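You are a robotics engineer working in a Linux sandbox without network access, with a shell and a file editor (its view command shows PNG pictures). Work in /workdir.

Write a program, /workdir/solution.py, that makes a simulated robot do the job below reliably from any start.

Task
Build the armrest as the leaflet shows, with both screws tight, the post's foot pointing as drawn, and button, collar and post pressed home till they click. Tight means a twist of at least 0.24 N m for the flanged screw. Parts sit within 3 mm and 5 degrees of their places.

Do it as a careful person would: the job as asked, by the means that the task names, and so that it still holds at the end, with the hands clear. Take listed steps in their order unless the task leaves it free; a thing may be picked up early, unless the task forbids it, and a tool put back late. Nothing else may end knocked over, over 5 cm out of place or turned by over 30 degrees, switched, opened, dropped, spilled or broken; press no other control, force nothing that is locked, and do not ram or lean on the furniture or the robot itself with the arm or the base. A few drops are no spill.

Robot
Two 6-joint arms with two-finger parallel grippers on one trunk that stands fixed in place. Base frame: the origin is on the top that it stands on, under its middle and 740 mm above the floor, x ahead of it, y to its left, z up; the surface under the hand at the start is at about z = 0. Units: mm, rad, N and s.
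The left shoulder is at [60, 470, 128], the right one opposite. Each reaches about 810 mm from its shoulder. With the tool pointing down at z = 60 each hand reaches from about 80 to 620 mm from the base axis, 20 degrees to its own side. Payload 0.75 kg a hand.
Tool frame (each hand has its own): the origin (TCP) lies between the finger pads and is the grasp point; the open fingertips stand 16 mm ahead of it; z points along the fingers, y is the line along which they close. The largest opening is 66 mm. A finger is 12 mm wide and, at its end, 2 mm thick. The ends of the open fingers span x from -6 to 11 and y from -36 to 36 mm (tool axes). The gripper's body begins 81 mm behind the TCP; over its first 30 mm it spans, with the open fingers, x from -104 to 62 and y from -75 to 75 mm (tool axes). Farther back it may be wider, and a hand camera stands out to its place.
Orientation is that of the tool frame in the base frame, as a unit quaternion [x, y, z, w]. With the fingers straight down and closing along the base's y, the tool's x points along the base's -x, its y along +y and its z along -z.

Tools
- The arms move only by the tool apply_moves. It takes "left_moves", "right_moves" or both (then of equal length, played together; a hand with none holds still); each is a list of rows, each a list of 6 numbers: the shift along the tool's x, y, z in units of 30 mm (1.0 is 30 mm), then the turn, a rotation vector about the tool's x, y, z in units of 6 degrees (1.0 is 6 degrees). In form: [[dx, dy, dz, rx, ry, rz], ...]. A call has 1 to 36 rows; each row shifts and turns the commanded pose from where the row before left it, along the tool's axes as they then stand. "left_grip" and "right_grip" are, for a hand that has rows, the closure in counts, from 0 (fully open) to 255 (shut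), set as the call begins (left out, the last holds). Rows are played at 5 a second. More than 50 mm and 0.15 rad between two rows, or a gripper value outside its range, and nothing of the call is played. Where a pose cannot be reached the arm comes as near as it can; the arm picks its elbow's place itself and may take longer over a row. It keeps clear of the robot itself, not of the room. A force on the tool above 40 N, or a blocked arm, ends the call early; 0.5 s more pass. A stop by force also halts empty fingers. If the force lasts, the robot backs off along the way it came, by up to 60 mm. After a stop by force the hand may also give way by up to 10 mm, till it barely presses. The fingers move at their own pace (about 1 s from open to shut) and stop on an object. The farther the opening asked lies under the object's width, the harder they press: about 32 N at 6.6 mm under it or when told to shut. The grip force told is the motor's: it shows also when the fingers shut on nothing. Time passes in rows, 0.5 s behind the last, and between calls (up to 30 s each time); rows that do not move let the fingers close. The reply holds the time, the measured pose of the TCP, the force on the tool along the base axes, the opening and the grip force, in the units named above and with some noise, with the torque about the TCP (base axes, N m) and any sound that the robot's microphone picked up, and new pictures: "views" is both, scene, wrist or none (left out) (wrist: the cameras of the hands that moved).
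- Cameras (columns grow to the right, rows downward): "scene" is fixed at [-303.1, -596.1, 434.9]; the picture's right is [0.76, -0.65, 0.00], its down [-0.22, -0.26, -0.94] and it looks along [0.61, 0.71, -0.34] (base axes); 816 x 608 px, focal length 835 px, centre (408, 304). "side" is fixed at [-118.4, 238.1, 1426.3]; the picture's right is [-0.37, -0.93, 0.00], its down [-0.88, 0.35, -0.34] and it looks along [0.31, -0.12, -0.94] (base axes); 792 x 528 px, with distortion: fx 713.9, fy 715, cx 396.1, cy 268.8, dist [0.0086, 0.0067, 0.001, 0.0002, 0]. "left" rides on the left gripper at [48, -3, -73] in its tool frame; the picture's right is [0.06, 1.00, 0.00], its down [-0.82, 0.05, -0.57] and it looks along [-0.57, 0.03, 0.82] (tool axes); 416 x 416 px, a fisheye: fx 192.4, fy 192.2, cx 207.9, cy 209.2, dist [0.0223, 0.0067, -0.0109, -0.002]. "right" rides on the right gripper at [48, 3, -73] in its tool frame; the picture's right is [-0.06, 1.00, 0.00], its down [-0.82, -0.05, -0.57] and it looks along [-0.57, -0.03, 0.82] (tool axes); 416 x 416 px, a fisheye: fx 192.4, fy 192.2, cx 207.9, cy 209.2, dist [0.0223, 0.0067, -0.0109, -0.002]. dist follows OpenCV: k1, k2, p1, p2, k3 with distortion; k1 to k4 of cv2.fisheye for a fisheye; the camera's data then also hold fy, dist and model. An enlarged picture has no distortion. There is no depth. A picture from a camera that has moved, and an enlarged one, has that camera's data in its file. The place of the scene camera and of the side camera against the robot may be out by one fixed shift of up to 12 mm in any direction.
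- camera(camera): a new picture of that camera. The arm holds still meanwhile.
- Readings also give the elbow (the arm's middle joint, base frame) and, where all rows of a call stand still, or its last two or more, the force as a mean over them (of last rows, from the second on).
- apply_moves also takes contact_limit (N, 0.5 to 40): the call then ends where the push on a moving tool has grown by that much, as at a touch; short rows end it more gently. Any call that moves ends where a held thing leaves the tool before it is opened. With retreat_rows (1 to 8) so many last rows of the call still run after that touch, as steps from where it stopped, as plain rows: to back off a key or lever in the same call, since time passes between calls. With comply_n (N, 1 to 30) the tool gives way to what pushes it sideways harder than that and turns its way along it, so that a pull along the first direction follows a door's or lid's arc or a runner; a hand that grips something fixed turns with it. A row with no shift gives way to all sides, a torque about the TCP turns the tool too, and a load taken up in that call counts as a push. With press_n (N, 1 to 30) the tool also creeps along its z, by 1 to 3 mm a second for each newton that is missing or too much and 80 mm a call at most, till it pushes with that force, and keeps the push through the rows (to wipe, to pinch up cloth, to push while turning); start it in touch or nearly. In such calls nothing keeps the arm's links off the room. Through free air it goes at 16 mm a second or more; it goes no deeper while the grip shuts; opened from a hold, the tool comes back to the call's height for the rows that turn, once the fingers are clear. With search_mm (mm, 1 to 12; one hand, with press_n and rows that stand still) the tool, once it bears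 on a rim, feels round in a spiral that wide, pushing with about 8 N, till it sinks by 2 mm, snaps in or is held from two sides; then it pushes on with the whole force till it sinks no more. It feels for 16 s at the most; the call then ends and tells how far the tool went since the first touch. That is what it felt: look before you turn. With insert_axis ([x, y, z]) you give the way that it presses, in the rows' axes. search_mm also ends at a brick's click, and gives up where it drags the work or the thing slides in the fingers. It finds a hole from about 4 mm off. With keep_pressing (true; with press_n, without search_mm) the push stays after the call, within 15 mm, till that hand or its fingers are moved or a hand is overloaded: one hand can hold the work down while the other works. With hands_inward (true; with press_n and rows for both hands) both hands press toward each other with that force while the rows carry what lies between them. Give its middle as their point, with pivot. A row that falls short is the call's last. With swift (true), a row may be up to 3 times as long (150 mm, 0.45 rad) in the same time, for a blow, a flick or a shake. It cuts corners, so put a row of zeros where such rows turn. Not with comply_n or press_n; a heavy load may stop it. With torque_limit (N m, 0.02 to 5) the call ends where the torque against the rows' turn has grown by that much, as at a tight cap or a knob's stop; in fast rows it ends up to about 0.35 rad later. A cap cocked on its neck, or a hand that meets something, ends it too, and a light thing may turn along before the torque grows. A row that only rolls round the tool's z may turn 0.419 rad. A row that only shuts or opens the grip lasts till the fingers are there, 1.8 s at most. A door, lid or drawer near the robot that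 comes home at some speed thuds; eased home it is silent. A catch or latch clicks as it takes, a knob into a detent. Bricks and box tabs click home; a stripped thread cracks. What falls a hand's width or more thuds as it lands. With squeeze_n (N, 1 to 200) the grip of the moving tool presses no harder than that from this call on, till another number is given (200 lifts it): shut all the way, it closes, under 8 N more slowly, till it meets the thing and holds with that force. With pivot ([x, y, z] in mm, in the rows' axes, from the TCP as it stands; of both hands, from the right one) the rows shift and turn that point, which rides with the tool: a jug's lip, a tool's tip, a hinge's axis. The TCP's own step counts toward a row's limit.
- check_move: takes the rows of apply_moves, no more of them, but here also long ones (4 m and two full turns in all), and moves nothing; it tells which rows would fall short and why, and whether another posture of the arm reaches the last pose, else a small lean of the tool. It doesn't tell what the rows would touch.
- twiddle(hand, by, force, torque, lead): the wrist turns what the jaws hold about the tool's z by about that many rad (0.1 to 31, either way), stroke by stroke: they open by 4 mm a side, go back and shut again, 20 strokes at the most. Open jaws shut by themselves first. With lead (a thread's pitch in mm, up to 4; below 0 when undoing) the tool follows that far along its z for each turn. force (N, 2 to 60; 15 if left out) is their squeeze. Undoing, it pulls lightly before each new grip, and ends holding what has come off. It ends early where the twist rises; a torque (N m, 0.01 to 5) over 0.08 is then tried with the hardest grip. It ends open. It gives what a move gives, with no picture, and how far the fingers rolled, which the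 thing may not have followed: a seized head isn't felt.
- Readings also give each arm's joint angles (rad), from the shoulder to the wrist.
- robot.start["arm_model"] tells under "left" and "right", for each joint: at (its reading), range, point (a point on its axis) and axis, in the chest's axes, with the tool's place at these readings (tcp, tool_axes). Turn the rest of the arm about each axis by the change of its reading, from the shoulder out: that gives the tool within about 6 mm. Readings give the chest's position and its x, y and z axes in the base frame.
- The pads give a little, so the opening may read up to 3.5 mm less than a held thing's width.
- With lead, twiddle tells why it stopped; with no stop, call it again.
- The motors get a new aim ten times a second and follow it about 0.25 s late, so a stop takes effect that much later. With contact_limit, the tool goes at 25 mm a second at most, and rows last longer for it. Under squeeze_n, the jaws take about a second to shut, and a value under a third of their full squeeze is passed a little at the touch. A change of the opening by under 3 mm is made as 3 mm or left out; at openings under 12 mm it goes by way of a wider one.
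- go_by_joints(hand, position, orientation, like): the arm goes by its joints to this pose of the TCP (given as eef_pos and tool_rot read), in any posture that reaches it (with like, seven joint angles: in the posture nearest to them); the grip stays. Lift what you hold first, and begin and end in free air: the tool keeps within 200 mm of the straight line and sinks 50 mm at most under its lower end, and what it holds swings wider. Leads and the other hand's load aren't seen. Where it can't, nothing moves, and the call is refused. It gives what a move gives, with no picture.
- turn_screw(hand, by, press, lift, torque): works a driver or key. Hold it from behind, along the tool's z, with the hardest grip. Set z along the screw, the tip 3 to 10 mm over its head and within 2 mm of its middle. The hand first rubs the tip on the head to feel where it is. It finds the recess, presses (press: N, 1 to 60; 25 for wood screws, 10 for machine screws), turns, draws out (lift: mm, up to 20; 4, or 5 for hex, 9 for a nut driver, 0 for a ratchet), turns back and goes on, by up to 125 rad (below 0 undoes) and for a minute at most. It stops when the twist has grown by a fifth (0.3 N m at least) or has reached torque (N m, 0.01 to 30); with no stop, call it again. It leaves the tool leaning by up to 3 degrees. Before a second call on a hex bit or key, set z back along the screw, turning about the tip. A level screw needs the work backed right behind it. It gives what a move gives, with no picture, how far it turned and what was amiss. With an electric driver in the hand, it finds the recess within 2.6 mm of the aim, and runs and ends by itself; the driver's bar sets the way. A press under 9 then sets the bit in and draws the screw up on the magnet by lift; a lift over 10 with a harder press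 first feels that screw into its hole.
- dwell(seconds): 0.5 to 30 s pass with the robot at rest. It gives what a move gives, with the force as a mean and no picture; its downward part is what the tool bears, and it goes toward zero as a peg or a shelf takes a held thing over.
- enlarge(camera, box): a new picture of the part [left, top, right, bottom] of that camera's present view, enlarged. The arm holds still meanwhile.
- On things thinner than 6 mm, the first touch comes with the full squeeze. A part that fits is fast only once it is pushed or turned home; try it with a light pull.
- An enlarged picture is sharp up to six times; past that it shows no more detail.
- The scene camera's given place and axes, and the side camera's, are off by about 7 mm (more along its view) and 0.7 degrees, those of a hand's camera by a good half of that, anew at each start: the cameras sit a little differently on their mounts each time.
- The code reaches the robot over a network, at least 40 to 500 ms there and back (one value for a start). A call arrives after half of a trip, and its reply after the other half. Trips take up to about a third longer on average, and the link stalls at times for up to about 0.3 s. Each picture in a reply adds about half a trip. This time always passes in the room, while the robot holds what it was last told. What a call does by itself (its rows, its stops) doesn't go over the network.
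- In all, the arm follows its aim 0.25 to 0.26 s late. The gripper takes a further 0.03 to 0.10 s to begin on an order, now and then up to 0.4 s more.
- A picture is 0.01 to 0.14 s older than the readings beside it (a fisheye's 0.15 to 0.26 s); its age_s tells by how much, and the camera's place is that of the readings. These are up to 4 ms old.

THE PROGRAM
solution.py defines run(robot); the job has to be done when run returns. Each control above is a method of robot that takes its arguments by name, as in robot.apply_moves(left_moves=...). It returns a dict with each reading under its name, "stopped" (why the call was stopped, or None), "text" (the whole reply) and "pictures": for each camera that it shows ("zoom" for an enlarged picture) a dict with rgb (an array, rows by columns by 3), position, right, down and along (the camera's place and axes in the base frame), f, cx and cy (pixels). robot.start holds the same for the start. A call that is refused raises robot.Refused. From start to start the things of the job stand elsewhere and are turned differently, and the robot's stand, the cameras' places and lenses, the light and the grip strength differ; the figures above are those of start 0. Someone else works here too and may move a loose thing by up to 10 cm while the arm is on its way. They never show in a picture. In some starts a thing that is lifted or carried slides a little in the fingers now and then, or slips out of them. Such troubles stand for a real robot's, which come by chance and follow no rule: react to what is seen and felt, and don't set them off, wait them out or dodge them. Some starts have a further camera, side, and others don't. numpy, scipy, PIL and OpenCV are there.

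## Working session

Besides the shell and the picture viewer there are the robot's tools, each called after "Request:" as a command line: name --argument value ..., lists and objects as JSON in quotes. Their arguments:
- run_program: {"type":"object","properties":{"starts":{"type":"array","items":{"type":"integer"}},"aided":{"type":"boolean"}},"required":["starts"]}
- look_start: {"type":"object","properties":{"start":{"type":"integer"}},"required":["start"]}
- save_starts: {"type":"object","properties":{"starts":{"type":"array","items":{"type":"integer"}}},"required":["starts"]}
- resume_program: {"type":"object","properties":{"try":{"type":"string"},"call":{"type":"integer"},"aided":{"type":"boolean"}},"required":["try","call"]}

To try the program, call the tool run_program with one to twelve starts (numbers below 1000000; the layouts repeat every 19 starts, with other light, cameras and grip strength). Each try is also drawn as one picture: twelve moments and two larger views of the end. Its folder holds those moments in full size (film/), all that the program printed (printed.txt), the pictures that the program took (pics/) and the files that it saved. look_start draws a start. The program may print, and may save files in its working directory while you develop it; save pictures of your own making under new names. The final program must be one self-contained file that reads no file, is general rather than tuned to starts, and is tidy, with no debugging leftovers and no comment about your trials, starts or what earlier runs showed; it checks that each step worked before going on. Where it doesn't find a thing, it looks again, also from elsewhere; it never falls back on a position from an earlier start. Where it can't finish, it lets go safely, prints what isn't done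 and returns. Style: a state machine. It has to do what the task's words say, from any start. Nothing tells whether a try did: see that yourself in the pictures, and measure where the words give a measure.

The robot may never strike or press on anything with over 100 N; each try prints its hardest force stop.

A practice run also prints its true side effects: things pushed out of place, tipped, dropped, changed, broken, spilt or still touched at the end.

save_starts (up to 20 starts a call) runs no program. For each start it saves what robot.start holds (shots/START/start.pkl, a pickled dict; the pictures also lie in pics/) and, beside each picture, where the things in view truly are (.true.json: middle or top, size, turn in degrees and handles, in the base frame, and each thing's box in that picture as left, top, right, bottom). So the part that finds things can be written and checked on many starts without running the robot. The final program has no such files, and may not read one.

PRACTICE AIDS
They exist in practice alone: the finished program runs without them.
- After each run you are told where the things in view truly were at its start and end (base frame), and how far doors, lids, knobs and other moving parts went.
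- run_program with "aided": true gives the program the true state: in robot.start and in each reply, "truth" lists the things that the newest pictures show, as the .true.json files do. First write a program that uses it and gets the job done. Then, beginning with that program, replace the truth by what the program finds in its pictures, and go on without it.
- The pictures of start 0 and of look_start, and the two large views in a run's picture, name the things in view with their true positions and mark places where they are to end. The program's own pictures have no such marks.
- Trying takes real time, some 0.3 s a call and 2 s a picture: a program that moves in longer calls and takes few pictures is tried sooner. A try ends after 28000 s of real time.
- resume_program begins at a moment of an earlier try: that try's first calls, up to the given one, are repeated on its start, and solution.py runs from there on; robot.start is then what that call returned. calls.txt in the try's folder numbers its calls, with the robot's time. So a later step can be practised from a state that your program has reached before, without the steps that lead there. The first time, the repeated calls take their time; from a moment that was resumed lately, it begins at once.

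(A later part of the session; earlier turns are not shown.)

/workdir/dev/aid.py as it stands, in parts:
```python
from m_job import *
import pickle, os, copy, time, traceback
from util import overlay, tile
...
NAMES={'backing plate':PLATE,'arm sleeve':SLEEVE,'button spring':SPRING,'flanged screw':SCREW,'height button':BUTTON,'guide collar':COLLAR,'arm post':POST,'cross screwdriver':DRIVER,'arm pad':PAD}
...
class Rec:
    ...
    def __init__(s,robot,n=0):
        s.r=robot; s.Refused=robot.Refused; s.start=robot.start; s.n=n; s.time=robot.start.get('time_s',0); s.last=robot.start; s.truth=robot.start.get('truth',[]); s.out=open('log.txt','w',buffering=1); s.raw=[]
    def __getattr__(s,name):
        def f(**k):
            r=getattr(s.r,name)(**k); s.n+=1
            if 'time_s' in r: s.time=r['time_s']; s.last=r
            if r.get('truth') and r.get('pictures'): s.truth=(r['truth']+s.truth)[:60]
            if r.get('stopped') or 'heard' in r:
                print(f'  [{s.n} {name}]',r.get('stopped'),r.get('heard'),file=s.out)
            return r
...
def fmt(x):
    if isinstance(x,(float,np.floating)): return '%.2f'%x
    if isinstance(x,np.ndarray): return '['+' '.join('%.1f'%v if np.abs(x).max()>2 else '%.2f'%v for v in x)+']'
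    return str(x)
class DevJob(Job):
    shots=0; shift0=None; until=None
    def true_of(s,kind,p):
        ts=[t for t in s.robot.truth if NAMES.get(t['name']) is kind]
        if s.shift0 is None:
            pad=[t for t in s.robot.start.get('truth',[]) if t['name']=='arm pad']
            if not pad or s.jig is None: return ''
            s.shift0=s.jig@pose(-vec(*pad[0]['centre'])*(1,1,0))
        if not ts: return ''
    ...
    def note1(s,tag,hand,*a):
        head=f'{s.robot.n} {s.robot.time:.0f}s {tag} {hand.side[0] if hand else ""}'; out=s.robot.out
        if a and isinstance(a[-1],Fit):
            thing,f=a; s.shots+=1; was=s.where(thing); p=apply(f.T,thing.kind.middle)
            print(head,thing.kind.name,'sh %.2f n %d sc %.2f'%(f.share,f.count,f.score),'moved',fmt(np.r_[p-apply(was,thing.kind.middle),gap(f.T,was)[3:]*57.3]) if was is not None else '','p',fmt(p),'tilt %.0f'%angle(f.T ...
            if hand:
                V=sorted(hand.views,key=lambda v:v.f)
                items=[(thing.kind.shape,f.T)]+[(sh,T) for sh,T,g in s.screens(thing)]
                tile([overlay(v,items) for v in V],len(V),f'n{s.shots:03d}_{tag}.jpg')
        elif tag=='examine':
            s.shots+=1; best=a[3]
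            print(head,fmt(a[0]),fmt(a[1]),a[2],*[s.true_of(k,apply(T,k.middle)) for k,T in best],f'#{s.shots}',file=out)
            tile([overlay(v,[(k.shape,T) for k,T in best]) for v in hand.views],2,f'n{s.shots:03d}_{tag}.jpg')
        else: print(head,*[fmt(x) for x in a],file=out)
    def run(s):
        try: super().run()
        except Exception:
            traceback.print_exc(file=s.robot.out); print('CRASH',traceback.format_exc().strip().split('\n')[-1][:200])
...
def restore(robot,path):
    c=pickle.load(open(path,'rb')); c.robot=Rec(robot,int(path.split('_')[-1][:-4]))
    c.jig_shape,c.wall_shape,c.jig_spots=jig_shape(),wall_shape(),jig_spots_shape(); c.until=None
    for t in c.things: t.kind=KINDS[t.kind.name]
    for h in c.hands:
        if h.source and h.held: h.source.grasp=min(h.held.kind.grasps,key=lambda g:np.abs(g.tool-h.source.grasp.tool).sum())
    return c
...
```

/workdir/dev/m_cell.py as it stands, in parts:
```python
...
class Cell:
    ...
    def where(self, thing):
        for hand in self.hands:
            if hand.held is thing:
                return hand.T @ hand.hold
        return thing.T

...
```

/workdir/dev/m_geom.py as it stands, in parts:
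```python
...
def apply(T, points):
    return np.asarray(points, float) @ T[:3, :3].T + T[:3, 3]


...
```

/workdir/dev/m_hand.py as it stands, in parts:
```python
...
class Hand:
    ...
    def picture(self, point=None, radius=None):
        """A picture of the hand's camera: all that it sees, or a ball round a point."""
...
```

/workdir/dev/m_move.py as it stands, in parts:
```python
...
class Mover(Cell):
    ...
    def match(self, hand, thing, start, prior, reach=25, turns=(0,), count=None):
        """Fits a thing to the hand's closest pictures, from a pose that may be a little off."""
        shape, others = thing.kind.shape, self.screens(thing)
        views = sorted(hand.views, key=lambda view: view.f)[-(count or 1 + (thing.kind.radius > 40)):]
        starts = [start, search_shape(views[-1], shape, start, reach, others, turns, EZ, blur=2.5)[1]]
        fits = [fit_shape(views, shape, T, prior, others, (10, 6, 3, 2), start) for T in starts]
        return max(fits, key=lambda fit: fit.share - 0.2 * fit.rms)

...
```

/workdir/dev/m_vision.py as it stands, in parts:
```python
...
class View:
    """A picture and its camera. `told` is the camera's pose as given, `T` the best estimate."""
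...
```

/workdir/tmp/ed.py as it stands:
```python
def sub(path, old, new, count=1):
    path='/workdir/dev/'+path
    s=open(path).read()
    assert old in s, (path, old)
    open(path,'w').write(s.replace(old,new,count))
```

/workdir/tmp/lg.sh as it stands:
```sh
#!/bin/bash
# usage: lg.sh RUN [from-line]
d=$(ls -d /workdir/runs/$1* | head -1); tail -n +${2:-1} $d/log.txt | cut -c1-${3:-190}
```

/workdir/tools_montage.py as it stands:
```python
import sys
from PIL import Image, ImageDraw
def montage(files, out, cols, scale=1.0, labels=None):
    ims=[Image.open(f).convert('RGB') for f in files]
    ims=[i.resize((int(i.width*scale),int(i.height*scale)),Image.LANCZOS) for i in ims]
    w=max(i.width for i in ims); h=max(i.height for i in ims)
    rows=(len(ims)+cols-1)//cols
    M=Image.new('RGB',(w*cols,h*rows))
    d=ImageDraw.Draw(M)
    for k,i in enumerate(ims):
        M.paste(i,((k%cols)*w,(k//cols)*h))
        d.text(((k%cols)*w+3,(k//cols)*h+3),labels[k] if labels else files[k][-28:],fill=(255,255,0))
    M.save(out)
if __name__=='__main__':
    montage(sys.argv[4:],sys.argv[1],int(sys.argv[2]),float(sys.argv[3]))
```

```bash
cd /workdir; tmp/lg.sh 037
```

```text
10 6s leaflet  [523.6 64.0 -0.2] 1.00 0.88
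30 32s large  plate sh 0.99 n 2061 sc 1.83 moved  p [324.2 229.9 23.5] tilt 1 ERR [0.07 -0.05 -0.52] yaw 0 tilt 0 z 22.0 #1
30 32s large  screwdriver sh 0.79 n 1098 sc 1.54 moved  p [421.4 -292.9 12.3] tilt 88 ERR [-2.8 1.2 -2.7] yaw -24 tilt 0 z 0.0 #2
30 32s large  sleeve sh 0.71 n 1779 sc 1.55 moved  p [301.8 418.6 50.9] tilt 4 ERR [-0.3 -5.3 0.9] yaw 164 tilt 0 z 0.0 #3
30 32s large  post sh 0.84 n 1485 sc 1.61 moved  p [471.7 -119.7 23.0] tilt 83 ERR [-0.47 1.39 -1.03] yaw 1 tilt 83 z -19.0 #4
35 51s examine r [312.5 -191.6 10.0] 4 [('button', 0, np.float64(2.05)), ('button', 1, np.float64(1.66)), ('button', 2, np.float64(1.23)), ('screw', 1, np.float64(0.85))] ERR [-0.62 0.50 -0.
39 55s examine r [358.1 -201.2 10.0] 4 [('screw', 0, np.float64(2.08)), ('screw', 1, np.float64(1.85)), ('screw', 2, np.float64(1.69)), ('spring', 0, np.float64(1.06))] ERR [0.06 0.24 -0.90]
43 61s examine r [358.1 -201.2 10.0] 4 [('screw', 0, np.float64(2.09)), ('screw', 0, np.float64(2.09)), ('screw', 1, np.float64(1.37)), ('screw', 2, np.float64(1.22))] ERR [0.06 0.24 -0.90] 
48 72s examine l [257.2 108.4 10.0] 4 [('button', 2, np.float64(0.74))] ERR [-91.0 253.7 3.1] yaw -7 tilt 0 z 0.0 #8
52 77s examine l [257.2 108.4 10.0] 4 [('spring', 0, np.float64(1.56)), ('screw', 1, np.float64(0.85)), ('screw', 0, np.float64(0.76)), ('spring', 1, np.float64(0.74))] ERR [0.69 -0.79 -1.53
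56 83s examine l [460.4 52.4 10.0] 4 [('screw', 0, np.float64(1.74)), ('screw', 2, np.float64(1.36)), ('spring', 0, np.float64(1.03)), ('screw', 1, np.float64(0.81))] ERR [0.08 -0.90 -1.06] 
61 94s examine r [411.0 -134.2 10.0] 4 [] #11
65 100s examine r [108.6 -153.3 10.0] 3.00 [('collar', 0, np.float64(1.8)), ('collar', 1, np.float64(1.24)), ('spring', 1, np.float64(1.14)), ('screw', 1, np.float64(0.76))] ERR [0.31 -0.06 
65 100s state  PLATE
checkpoint 65 PLATE real 93 cpu 28
72 112s refit l pad sh 0.88 n 107 sc 0.00 moved [-0.04 0.48 0.05 -0.03 -0.01 -0.00] p [334.1 25.4 43.6] tilt 0 ERR [-0.0 0.5 12.6] yaw -90 tilt 0 z 12.0 #13
72 112s pick l plate 48 1.08 1.56 62
76 117s inspect l plate sh 0.98 n 562 sc 1.87 moved [-0.39 0.32 0.83 -0.83 -0.44 0.05] p [323.9 230.2 24.3] tilt 0 ERR [-0.31 0.27 0.31] yaw 0 tilt 0 z 22.0 #14
79 122s at grasp l [0.64 0.39 -0.10] [0.40 -1.10 1.70]
81 125s closed l 47.20 31.70 48
82 126s leave l 0.03 1.04 56
88 132s refit l pad sh 0.00 n 0 sc 0.00 moved [0.00 0.00 0.00 0.00 0.00 0.00] p [334.1 25.4 43.6] tilt 0 ERR [-0.0 0.5 12.6] yaw -90 tilt 0 z 12.0 #15
88 132s hold l plate sh 0.99 n 334 sc 0.00 moved [0.11 -0.45 0.73 0.08 0.35 0.32] p [333.7 26.1 79.9] tilt 0 ERR [-0.43 0.16 -0.09] yaw -90 tilt 0 z 77.0 #16
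92 136s refit l pad sh 0.67 n 45 sc 0.00 moved [0.29 -0.10 0.02 0.01 0.00 -0.05] p [334.4 25.3 43.6] tilt 0 ERR [0.2 0.4 12.6] yaw -90 tilt 0 z 12.0 #17
92 136s hold l plate sh 0.96 n 323 sc 0.00 moved [0.02 -0.06 0.15 0.11 0.09 0.00] p [334.8 24.1 58.0] tilt 1 ERR [0.61 0.19 0.00] yaw -90 tilt 1 z 55.0 #18
93 138s lowered l -0.47 [-3.6 3.8 0.7] [-0.8 0.4 -6.5]
94 139s slid l 4.21 [-0.80 2.00 0.80]
99 143s confirm l plate sh 1.00 n 486 sc 0.00 moved [-0.64 0.12 0.73 0.05 -0.38 0.25] p [333.8 25.4 40.8] tilt 0 ERR [-0.40 0.50 0.79] yaw -90 tilt 0 z 38.0 #19
99 143s refit l plate sh 0.99 n 487 sc 0.00 moved [-0.59 0.31 0.16 -0.04 -0.01 0.25] p [333.8 25.6 40.2] tilt 0 ERR [-0.35 0.69 0.22] yaw -90 tilt 0 z 38.0 #20
99 143s state  SLEEVE
checkpoint 99 SLEEVE real 131 cpu 31
105 147s refit l pad sh 0.91 n 98 sc 0.00 moved [-0.34 0.26 0.06 -0.04 0.01 -0.06] p [334.1 25.5 43.7] tilt 0 ERR [-0.1 0.6 12.7] yaw -90 tilt 0 z 12.0 #21
105 147s pick l sleeve 31.20 4.07 0.68 45
109 152s inspect l sleeve sh 0.71 n 811 sc 1.56 moved [-1.5 3.5 -0.4 -0.7 -1.2 0.4] p [300.3 422.1 50.5] tilt 4 ERR [-1.83 -1.82 0.47] yaw 164 tilt 0 z 0.0 #22
  [110 apply_moves] stopped in row 5 (left hand): the force on the tool passed its limit at 48 N (the readings are from after the stop); the commanded pose is now the measured one None
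110 TROUBLE SLEEVE m_hand.Stopped: the left hand was stopped: stopped in row 5 (left hand): the force on the tool passed its limit at 48 N (the readings are from after the stop); the command
120 164s refit l pad sh 0.90 n 99 sc 0.00 moved [0.12 -0.14 0.06 -0.04 0.00 0.02] p [334.2 25.4 43.7] tilt 0 ERR [0.0 0.5 12.7] yaw -90 tilt 0 z 12.0 #23
120 164s pick l sleeve 31.20 3.90 0.70 45
124 170s inspect l sleeve sh 0.72 n 787 sc 1.53 moved [0.1 1.7 -3.3 -1.5 -2.0 0.0] p [300.4 423.8 47.1] tilt 4 ERR [-3.7 -0.1 -2.9] yaw 164 tilt 0 z 0.0 #24
126 174s at grasp l [-0.52 0.09 -0.06] [0.1 -0.6 3.3]
128 176s closed l 31.00 32.30 31.20
129 178s leave l 0.10 0.45 39
135 184s refit l pad sh 0.51 n 16 sc 0.00 moved [0.56 0.64 -0.00 0.00 0.00 0.09] p [334.8 26.0 43.7] tilt 0 ERR [0.6 1.1 12.7] yaw -90 tilt 0 z 12.0 #25
135 184s hold l sleeve sh 0.74 n 292 sc 0.00 moved [0.9 6.3 -0.4 -3.7 -2.1 0.6] p [336.5 34.0 122.6] tilt 4 ERR [0.3 0.1 -5.4] yaw -89 tilt 3 z 73.0 #26
139 189s refit l pad sh 0.72 n 41 sc 0.00 moved [-0.38 -0.68 0.01 -0.00 0.01 -0.06] p [334.4 25.4 43.7] tilt 0 ERR [0.2 0.5 12.7] yaw -90 tilt 0 z 12.0 #27
139 189s hold l sleeve sh 0.60 n 107 sc 0.00 moved [0.1 1.9 2.7 -0.4 -0.3 -0.3] p [335.9 27.7 107.6] tilt 1 ERR [-0.3 2.8 -2.4] yaw -90 tilt 1 z 60.0 #28
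151 202s lowered l 3.87 [0.2 1.2 6.4] [1.2 -0.6 -2.1]
152 204s rubbed l 3.17 [0.1 2.3 7.5] [1.7 -0.3 -2.8]
155 205s refit l pad sh 0.42 n 29 sc 0.00 moved [-0.25 -1.27 -0.03 0.02 0.01 -0.04] p [334.1 24.1 43.7] tilt 0 ERR [-0.1 -0.8 12.7] yaw -90 tilt 0 z 12.0 #29
155 205s hold l sleeve sh 0.67 n 114 sc 0.00 moved [-0.1 -1.2 2.3 -2.4 0.5 -0.1] p [335.6 23.7 99.6] tilt 2 ERR [0.45 1.78 -0.38] yaw -90 tilt 0 z 50.0 #30
164 215s lowered l 0.35 [0.8 -0.7 2.5] [0.3 0.2 -5.6]
165 216s slid l 0.79 [2.0 -3.9 6.6]
170 220s confirm l sleeve sh 0.85 n 862 sc 0.00 moved [0.45 -1.31 0.32 0.34 0.47 0.77] p [334.8 24.1 92.5] tilt 1 ERR [-0.34 0.24 0.51] yaw -90 tilt 0 z 42.0 #31
170 220s refit l sleeve sh 0.84 n 881 sc 0.00 moved [0.42 -1.28 -0.00 0.00 0.06 0.58] p [334.8 24.2 92.2] tilt 0 ERR [-0.37 0.28 0.19] yaw -90 tilt 0 z 42.0 #32
170 220s state  INSERT
checkpoint 170 INSERT real 199 cpu 36
170 220s pick r screw 20 2.27 1.39 34
175 238s inspect r screw sh 0.94 n 142 sc 1.85 moved [-1.1 0.1 -2.2 -1.7 0.2 -0.0] p [357.2 -200.8 5.9] tilt 1 ERR [-1.0 0.3 -3.1] yaw -156 tilt 0 z 0.0 #33
177 242s at grasp r [-0.44 -0.20 -0.34] [1.3 -0.5 2.9]
179 244s closed r 18.50 32.10 20
180 246s leave r 0.10 0.78 28
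185 251s refit r pad sh 0.85 n 140 sc 0.00 moved [-0.05 -0.64 0.02 -0.00 -0.01 -0.01] p [334.3 24.7 43.8] tilt 0 ERR [0.1 -0.2 12.8] yaw -90 tilt 0 z 12.0 #34
185 251s hold r screw sh 0.96 n 109 sc 0.00 moved [0.4 -0.7 3.0 1.2 1.4 0.0] p [334.2 -61.4 90.5] tilt 1 ERR [0.06 0.66 -0.50] yaw 148 tilt 0 z 82.0 #35
188 255s refit r pad sh 0.74 n 15 sc 0.00 moved [-0.37 1.57 0.00 -0.00 -0.00 -0.06] p [334.0 26.3 43.8] tilt 0 ERR [-0.2 1.4 12.8] yaw -90 tilt 0 z 12.0 #36
188 255s hold r screw sh 0.98 n 111 sc 0.00 moved [0.10 -0.31 0.67 -0.54 -0.17 -0.01] p [335.3 -59.7 65.3] tilt 0 ERR [0.11 0.39 0.28] yaw 148 tilt 1 z 56.0 #37
198 264s lowered r 6.34 [-3.5 -4.4 6.1] [-3.9 0.5 0.3]
199 267s rubbed r 6.30 [-3.1 -4.3 7.0] [-3.7 0.8 0.3]
201 268s refit r pad sh 0.34 n 14 sc 0.00 moved [0.13 -0.42 -0.00 0.00 0.00 0.02] p [334.1 25.9 43.8] tilt 0 ERR [-0.1 1.0 12.8] yaw -90 tilt 0 z 12.0 #38
201 268s hold r screw sh 0.96 n 106 sc 0.00 moved [-0.04 -0.18 0.23 -0.18 -0.14 -0.00] p [330.1 -58.0 58.9] tilt 1 ERR [-0.11 0.11 -0.09] yaw 148 tilt 1 z 50.0 #39
209 277s lowered r 4.35 [-4.1 -6.4 7.3] [0.67 0.39 -1.65]
211 280s rubbed r 1.36 [-3.0 -4.4 7.6] [0.9 -0.0 -4.6]
216 284s confirm r screw sh 0.99 n 154 sc 0.00 moved [1.1 -1.5 2.4 -0.8 -0.2 0.0] p [334.8 -60.2 55.2] tilt 1 ERR [0.67 -1.14 1.16] yaw 148 tilt 0 z 45.0 #40
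216 284s refit r screw sh 0.99 n 155 sc 0.00 moved [0.76 -0.81 0.02 -0.01 -0.00 0.00] p [334.5 -59.5 52.8] tilt 0 ERR [0.35 -0.40 -1.21] yaw 148 tilt 0 z 45.0 #41
216 284s state  INSERT
checkpoint 216 INSERT real 260 cpu 44
216 284s pick l screw 20 8.81 1.78 34
221 295s inspect l screw sh 0.94 n 148 sc 1.92 moved [-0.11 0.78 0.12 1.97 -1.85 0.51] p [459.1 51.8 8.1] tilt 0 ERR [-0.03 -0.12 -0.94] yaw 33 tilt 0 z 0.0 #42
229 304s at grasp l [0.43 0.35 -0.88] [1.2 -1.0 2.1]
231 306s closed l 18.50 31.70 20
232 308s leave l 10.05 1.08 28
237 316s refit l pad sh 0.74 n 93 sc 0.00 moved [-0.02 -0.84 -0.04 -0.01 0.00 0.00] p [333.9 25.5 43.7] tilt 0 ERR [-0.2 -0.4 12.7] yaw -90 tilt 0 z 12.0 #43
237 316s hold l screw sh 0.92 n 106 sc 0.00 moved [-1.58 -1.19 -0.43 -1.20 1.42 -0.03] p [334.4 110.4 93.2] tilt 2 ERR [-1.82 -0.49 -1.84] yaw -115 tilt 1 z 86.0 #44
240 320s refit l pad sh 0.33 n 8 sc 0.00 moved [-0.10 0.31 0.00 0.00 -0.00 0.02] p [333.8 25.8 43.7] tilt 0 ERR [-0.3 -0.1 12.7] yaw -90 tilt 0 z 12.0 #45
240 320s hold l screw sh 0.89 n 106 sc 0.00 moved [0.08 0.09 0.06 -0.09 0.06 0.01] p [335.7 110.8 65.1] tilt 1 ERR [-1.49 -0.11 -1.95] yaw -114 tilt 2 z 58.0 #46
243 323s lowered l -0.39 [-2.2 3.5 4.0] [-1.3 0.1 -6.4]
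248 327s confirm l screw sh 0.97 n 152 sc 0.00 moved [-1.31 -0.24 -0.68 -0.82 1.76 -0.00] p [332.8 110.2 51.7] tilt 2 ERR [-1.4 -0.7 -2.3] yaw -115 tilt 0 z 45.0 #47
248 327s refit l screw sh 0.90 n 146 sc 0.00 moved [-0.88 0.03 0.01 -0.01 0.03 -0.01] p [333.3 110.5 52.4] tilt 0 ERR [-0.92 -0.40 -1.60] yaw -115 tilt 0 z 45.0 #48
248 327s state  RUN_DOWN
checkpoint 248 RUN_DOWN real 297 cpu 47
```

```bash
cd /workdir/runs/037_start0; python ../../tools_montage.py /workdir/tmp/m.png 1 1.0 n022_inspect.jpg n026_hold.jpg; cat ../../dev/util.py
```

```text
import sys, pickle, json, glob, time
sys.path.insert(0,'/workdir/dev')
from m_vision import *
from PIL import Image, ImageDraw
def loadlog(run):
    return pickle.load(open(glob.glob(f'/workdir/runs/{run}*/log.pkl')[0],'rb'))
def loadpic(png):
    d=json.load(open(png[:-4]+'.json')); d['rgb']=np.array(Image.open(png).convert('RGB')); return d
def ortho(views,x0,x1,y0,y1,z,s=3,grid=10):
    xs=np.arange(x1,x0,-1/s); ys=np.arange(y1,y0,-1/s)
    P=np.stack(list(np.meshgrid(xs,ys,indexing='ij'))+[np.full((len(xs),len(ys)),float(z))],-1)
    out=np.zeros(P.shape[:2]+(3,),np.uint8)
    for v in views:
        u=v.project(P); m=v.shows(u); out[m]=sample(v.rgb,u)[m]
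    if grid:
        for x in range(int(np.ceil(x0/grid))*grid,int(x1),grid):
            r=int(round((x1-x)*s)); out[r:r+1,::3]=(255,0,0) if x%50==0 else (0,0,0)
            if x%20==0: cv2.putText(out,str(x),(0,r),0,0.35,(255,255,0))
        for y in range(int(np.ceil(y0/grid))*grid,int(y1),grid):
            r=int(round((y1-y)*s)); out[::3,r:r+1]=(255,0,0) if y%50==0 else (0,0,0)
            if y%20==0: cv2.putText(out,str(y),(r-8,10),0,0.35,(255,255,0))
    return out
def overlay(v,items,others=(),k=1,col=(0,255,0)):
    im=cv2.resize(v.rgb,None,fx=k,fy=k,interpolation=cv2.INTER_CUBIC)
    for sh,T in items:
        P=seen_edges(v,sh,T,[(s,t,-0.4) for s,t in items if s is not sh or t is not T]+list(others))[0]
        for u in v.project(apply(T,P)):
            cv2.circle(im,(int(round(((u[0]+.5)*k-.5)*16)),int(round(((u[1]+.5)*k-.5)*16))),10,col,-1,cv2.LINE_AA,4)
    return im
def tile(ims,cols,path):
    h=max(i.shape[0] for i in ims); w=max(i.shape[1] for i in ims); rows=(len(ims)+cols-1)//cols
    M=np.zeros((rows*h,cols*w,3),np.uint8)
    for k,i in enumerate(ims):
        if i.ndim==2: i=np.dstack([i]*3)
        M[k//cols*h:k//cols*h+i.shape[0],k%cols*w:k%cols*w+i.shape[1]]=i
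    Image.fromarray(M).save(path)
```

View /workdir/tmp/m.png

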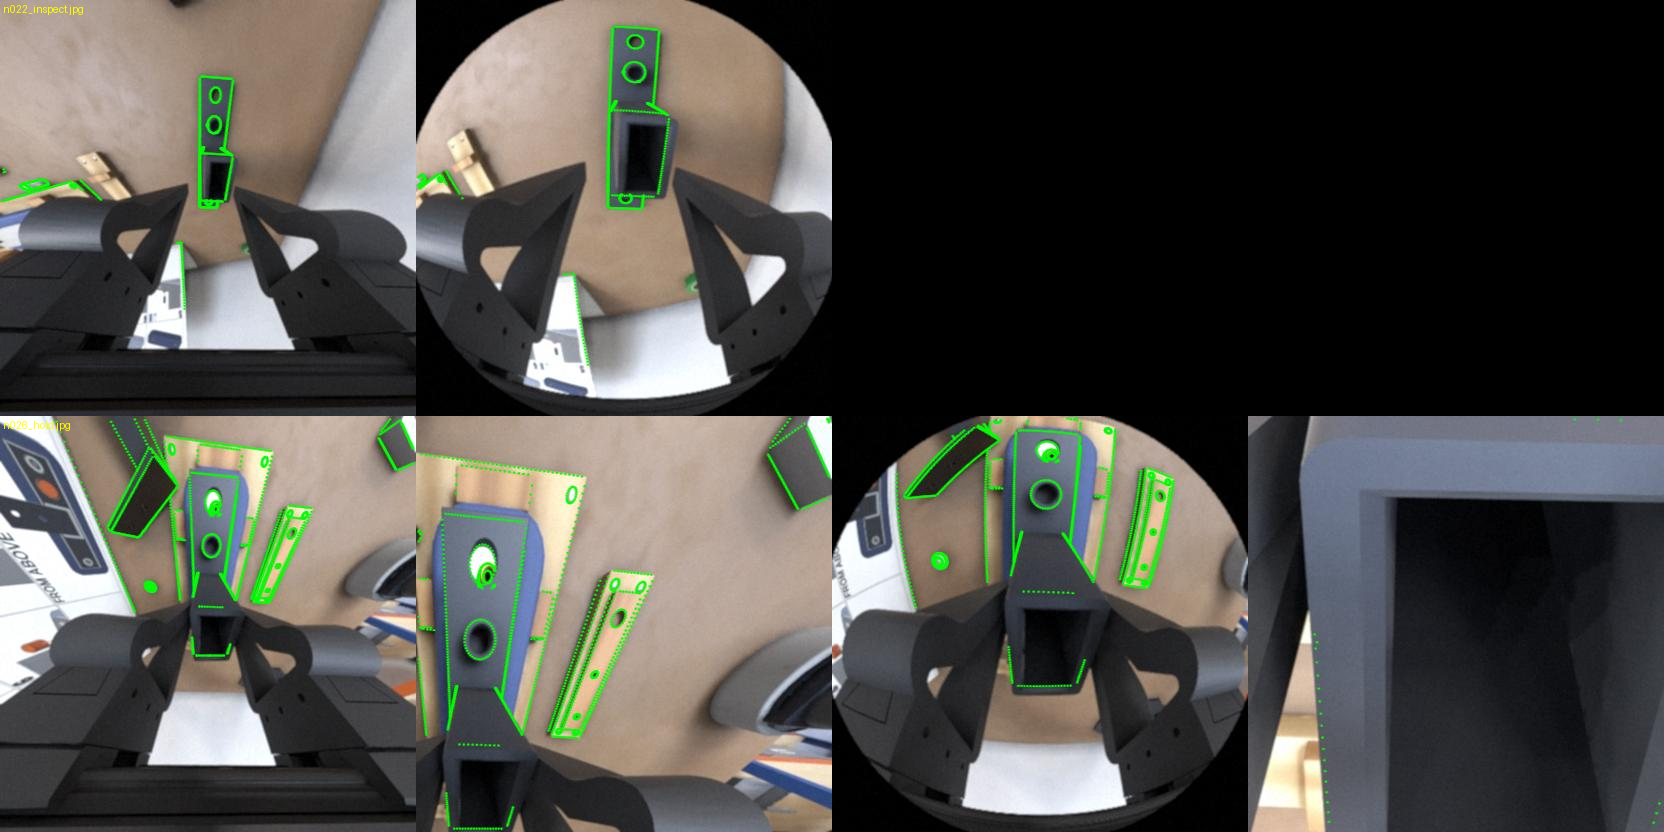

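```bash
cd /workdir/runs/037_start0; ls | grep -v jpg; ls pics | head -8; sed -n '186,200p' calls.txt | cut -c1-260; df -h /workdir | tail -1; du -sh .
```

```text
calls.txt
ck_170.pkl
ck_216.pkl
ck_248.pkl
ck_65.pkl
ck_99.pkl
film
film.png
log.txt
pics
printed.txt
solution.py
000_left.json
000_left.png
000_right.json
000_right.png
000_scene.json
000_scene.png
000_side.json
000_side.png
186 253.8 s apply_moves
187 254.7 s apply_moves
188 254.9 s enlarge
189 256.0 s apply_moves
190 256.9 s apply_moves
191 257.7 s apply_moves
192 258.6 s apply_moves
193 259.5 s apply_moves
194 260.4 s apply_moves
195 261.2 s apply_moves
196 262.1 s apply_moves
197 263.4 s apply_moves
198 264.4 s apply_moves
199 267.3 s apply_moves
200 268.2 s apply_moves
/dev/vda        252G  4.1G   78G   5% /
57M	.
```

```bash
cd /workdir; cat > tmp/e1.py <<'EOF'
import sys; sys.path.insert(0,'/workdir/tmp')
from ed import sub
sub('aid.py','''            if 'time_s' in r:''','''            for cam,p in r.get('pictures',{}).items(): p['file']='%03d_%s'%(s.n,cam)
            if 'time_s' in r:''')
sub('aid.py',"s.raw=[]","s.trace=open('trace.txt','w',buffering=1); s.fits=open('fits.pkl','wb')")
sub('aid.py','''class DevJob(Job):''','''_send,_view=Hand.send,View.__init__
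def traced(h,aims,opening=None,free=True,**o):
    a0,q0=h.aim.copy(),h.q.copy(); m=lambda x:' '.join('%4.0f'%(1e3*v) for v in x)
    try: return _send(h,aims,opening,free,**o)
    finally:
        r=h.cell.robot; pt=h.hold[:3,3] if h.held else TIP
        if hasattr(r,'trace'): print('%d %s %2d %-10s da %s |dq %s |a-q %s |ld %s |'%(r.n,h.side[0],len(aims),sys._getframe(2).f_code.co_name[:10],m(h.aim-a0),m(h.q-q0),m(h.aim-h.q),m(h.lead)),fmt(apply(h.T,pt)),fmt(h.force),'%.2f'%h.torque[2],h.opening,file=r.trace)
def viewed(v,picture):
    _view(v,picture); v.file=picture.get('file')
Hand.send,View.__init__=traced,viewed
class DevJob(Job):''')
sub('aid.py','''    def run(s):''','''    def match(s,hand,thing,start,prior,*a,**k):
        fit=super().match(hand,thing,start,prior,*a,**k)
        pack=lambda v:(v.file,v.T,np.packbits(v.valid))
        s.true_of(thing.kind,start[:3,3])
        pickle.dump(dict(n=s.robot.n,by=sys._getframe(1).f_code.co_name,kind=thing.kind.name,start=start,prior=prior,a=a,k=k,views=[pack(v) for v in hand.views],T=hand.T,mount=hand.mount,
            things=[(t.kind.name,s.where(t)) for t in s.things if t is not thing and t.T is not None],jig=s.jig,fit=(fit.T,fit.share,fit.count),shift0=s.shift0,
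            truth=[t for t in s.robot.truth if NAMES.get(t['name']) is thing.kind][:2]),s.robot.fits); s.robot.fits.flush()
        return fit
    def run(s):''')
sub('aid.py',"fmt(a[1]),a[2],*[","fmt(a[1]),' '.join('%s%d:%.2f'%(x[0][:3],x[1],x[2]) for x in a[2]),*[")
EOF
python tmp/e1.py; cat > solution.py <<'EOF'
import sys; sys.path.insert(0,'/workdir/dev')
from aid import *
def run(robot):
    job=restore(robot,'/workdir/runs/037_start0/ck_99.pkl'); job.TRIES=2; job.until='STOW'
    job.run()
EOF
```

```text
(no output)
```

Request:
resume_program --try "037_start0" --call 99 --aided true

```text
start 0: the program ran to its end; ended at 145 s after 1 calls; force stops 0; side effects: none; picture: runs/038_start0/film.png
truly, at the start (base frame, mm): backing plate middle [335.0, 240.0, 24.0], turned 0.0 degrees; arm sleeve middle [313.0, 434.0, 50.0], turned 164.0 degrees; button spring middle [269.0, 114.0, 13.0], turned -168.0 degrees; flanged screw middle [470.0, 62.0, 9.0], turned 33.0 degrees; flanged screw middle [369.0, -191.0, 9.0], turned -156.0 degrees; height button middle [323.0, -183.0, 11.0], turned -7.0 degrees; guide collar middle [120.0, -142.0, 9.0], turned 159.0 degrees; arm post middle [483.0, -111.0, 24.0], turned 1.0 degrees; arm pad middle [345.0, 35.0, 31.0], turned -90.0 degrees; cross screwdriver middle [435.0, -284.0, 15.0], turned -24.0 degrees; leaflet middle [629.0, 75.0, 133.0], turned -90.0 degrees
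truly, at the end (base frame, mm): backing plate middle [345.0, 35.0, 40.0], turned -90.0 degrees; arm sleeve middle [313.0, 434.0, 50.0], turned 164.0 degrees; button spring middle [269.0, 114.0, 13.0], turned -168.0 degrees; flanged screw middle [470.0, 62.0, 9.0], turned 33.0 degrees; flanged screw middle [369.0, -191.0, 9.0], turned -156.0 degrees; height button middle [323.0, -183.0, 11.0], turned -7.0 degrees; guide collar middle [120.0, -142.0, 9.0], turned 159.0 degrees; arm post middle [483.0, -111.0, 24.0], turned 1.0 degrees; arm pad middle [345.0, 35.0, 31.0], turned -90.0 degrees; leaflet middle [629.0, 75.0, 133.0], turned -90.0 degrees; cross screwdriver middle [435.0, -284.0, 15.0], turned -24.0 degrees; marker pen middle [655.0, -405.0, 9.0], turned -105.0 degrees
CRASH NameError: name 'sys' is not defined. Did you forget to import 'sys'?
```

```bash
cd /workdir; tmp/lg.sh 038 1 170 | grep -v "refit\|^[0-9]* [0-9]*s hold" | head -150
```

```text
Traceback (most recent call last):
  File "/workdir/dev/aid.py", line 77, in run
    try: super().run()
         ~~~~~~~~~~~^^
  File "/workdir/dev/m_job.py", line 35, in run
    self.state = getattr(self, "do_" + self.state.name.lower())()
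                 ~~~~~~~~~~~~~~~~~~~~~~~~~~~~~~~~~~~~~~~~~~~~~~^^
  File "/workdir/dev/m_job.py", line 81, in do_sleeve
    self.find_studs()
    ~~~~~~~~~~~~~~~^^
  File "/workdir/dev/m_stock.py", line 130, in find_studs
    hand = self.glance(apply(self.pad.T, (0, 0, STUD_TOP)), 210, 20)
  File "/workdir/dev/m_move.py", line 50, in glance
    self.travel(hand, q, Hand.OPEN)
    ~~~~~~~~~~~^^^^^^^^^^^^^^^^^^^^
  File "/workdir/dev/m_move.py", line 23, in travel
    self.drive(hand, goal, opening)
    ~~~~~~~~~~^^^^^^^^^^^^^^^^^^^^^
  File "/workdir/dev/m_move.py", line 19, in drive
    hand.glide(path, 28 if hand.held else 42, opening=opening)
    ~~~~~~~~~~^^^^^^^^^^^^^^^^^^^^^^^^^^^^^^^^^^^^^^^^^^^^^^^^
  File "/workdir/dev/m_hand.py", line 202, in glide
    return self.send(self.bridged(aims), **options)
           ~~~~~~~~~^^^^^^^^^^^^^^^^^^^^^^^^^^^^^^^
  File "/workdir/dev/aid.py", line 32, in traced
    if hasattr(r,'trace'): print('%d %s %2d %-10s da %s |dq %s |a-q %s |ld %s |'%(r.n,h.side[0],len(aims),sys._getframe(2).f_code.co_name[:10],m(h.aim-a0),m(h.q-q0),m(h.a
                                                                                                          ^^^
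NameError: name 'sys' is not defined. Did you forget to import 'sys'?
```

```bash
cd /workdir; sed -i 's/^import pickle, os, copy, time, traceback/import pickle, os, sys, copy, time, traceback/' dev/aid.py; ls runs/038_start0/pics | head; cat runs/038_start0/calls.txt | tail -2
```

```text
120_zoom.json
120_zoom.png
99 143.4 s enlarge
100 145.2 s apply_moves
```

Request:
resume_program --try "037_start0" --call 99 --aided true

```text
start 0: the program ran to its end; ended at 1080 s after 630 calls; force stops 1, the hardest at 48 N; side effects: none; picture: runs/039_start0/film.png
truly, at the start (base frame, mm): backing plate middle [335.0, 240.0, 24.0], turned 0.0 degrees; arm sleeve middle [313.0, 434.0, 50.0], turned 164.0 degrees; button spring middle [269.0, 114.0, 13.0], turned -168.0 degrees; flanged screw middle [470.0, 62.0, 9.0], turned 33.0 degrees; flanged screw middle [369.0, -191.0, 9.0], turned -156.0 degrees; height button middle [323.0, -183.0, 11.0], turned -7.0 degrees; guide collar middle [120.0, -142.0, 9.0], turned 159.0 degrees; arm post middle [483.0, -111.0, 24.0], turned 1.0 degrees; arm pad middle [345.0, 35.0, 31.0], turned -90.0 degrees; cross screwdriver middle [435.0, -284.0, 15.0], turned -24.0 degrees; leaflet middle [629.0, 75.0, 133.0], turned -90.0 degrees
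truly, at the end (base frame, mm): backing plate middle [345.0, 34.0, 40.0], turned -90.0 degrees; arm sleeve middle [346.0, 34.0, 92.0], turned -90.0 degrees; button spring middle [269.0, 114.0, 13.0], turned -168.0 degrees; flanged screw middle [346.0, 119.0, 48.0], turned -129.0 degrees; flanged screw middle [345.0, -51.0, 47.0], turned 125.0 degrees; height button middle [337.0, -143.0, 11.0], turned -15.0 degrees; guide collar middle [120.0, -142.0, 9.0], turned 159.0 degrees; arm post middle [483.0, -111.0, 24.0], turned 1.0 degrees; cross screwdriver middle [382.0, -221.0, 10.0], turned -26.0 degrees; arm pad middle [346.0, 34.0, 31.0], turned -90.0 degrees; leaflet middle [629.0, 75.0, 133.0], turned -90.0 degrees; insulating tape middle [635.0, 515.0, 10.0], turned -90.0 degrees; marker pen middle [655.0, -405.0, 9.0], turned -105.0 degrees
setting the sleeve over the studs: the left hand was stopped: stopped in row 5 (left hand): the force on the tool passed its limit at 48 N (the readings are from after the stop); the commanded pose is now the measured one
tightening the screws: apply_moves was refused: row 1 steps farther than a row can; nothing moved
freeing the right hand: the right hand cannot move there in a line
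freeing the right hand: apply_moves was refused: row 1 steps farther than a row can; nothing moved
freeing the right hand: apply_moves was refused: row 10 steps farther than a row can; nothing moved
tightening the screws: apply_moves was refused: row 1 steps farther than a row can; nothing moved
freeing the right hand: the right hand cannot move there in a line
freeing the right hand: the right hand cannot move there in a line
freeing the right hand: the right hand cannot move there in a line
Not done: tightening the screws; putting the screwdriver back; setting the spring in; pressing the button home; pressing the collar home; pressing the post home
```

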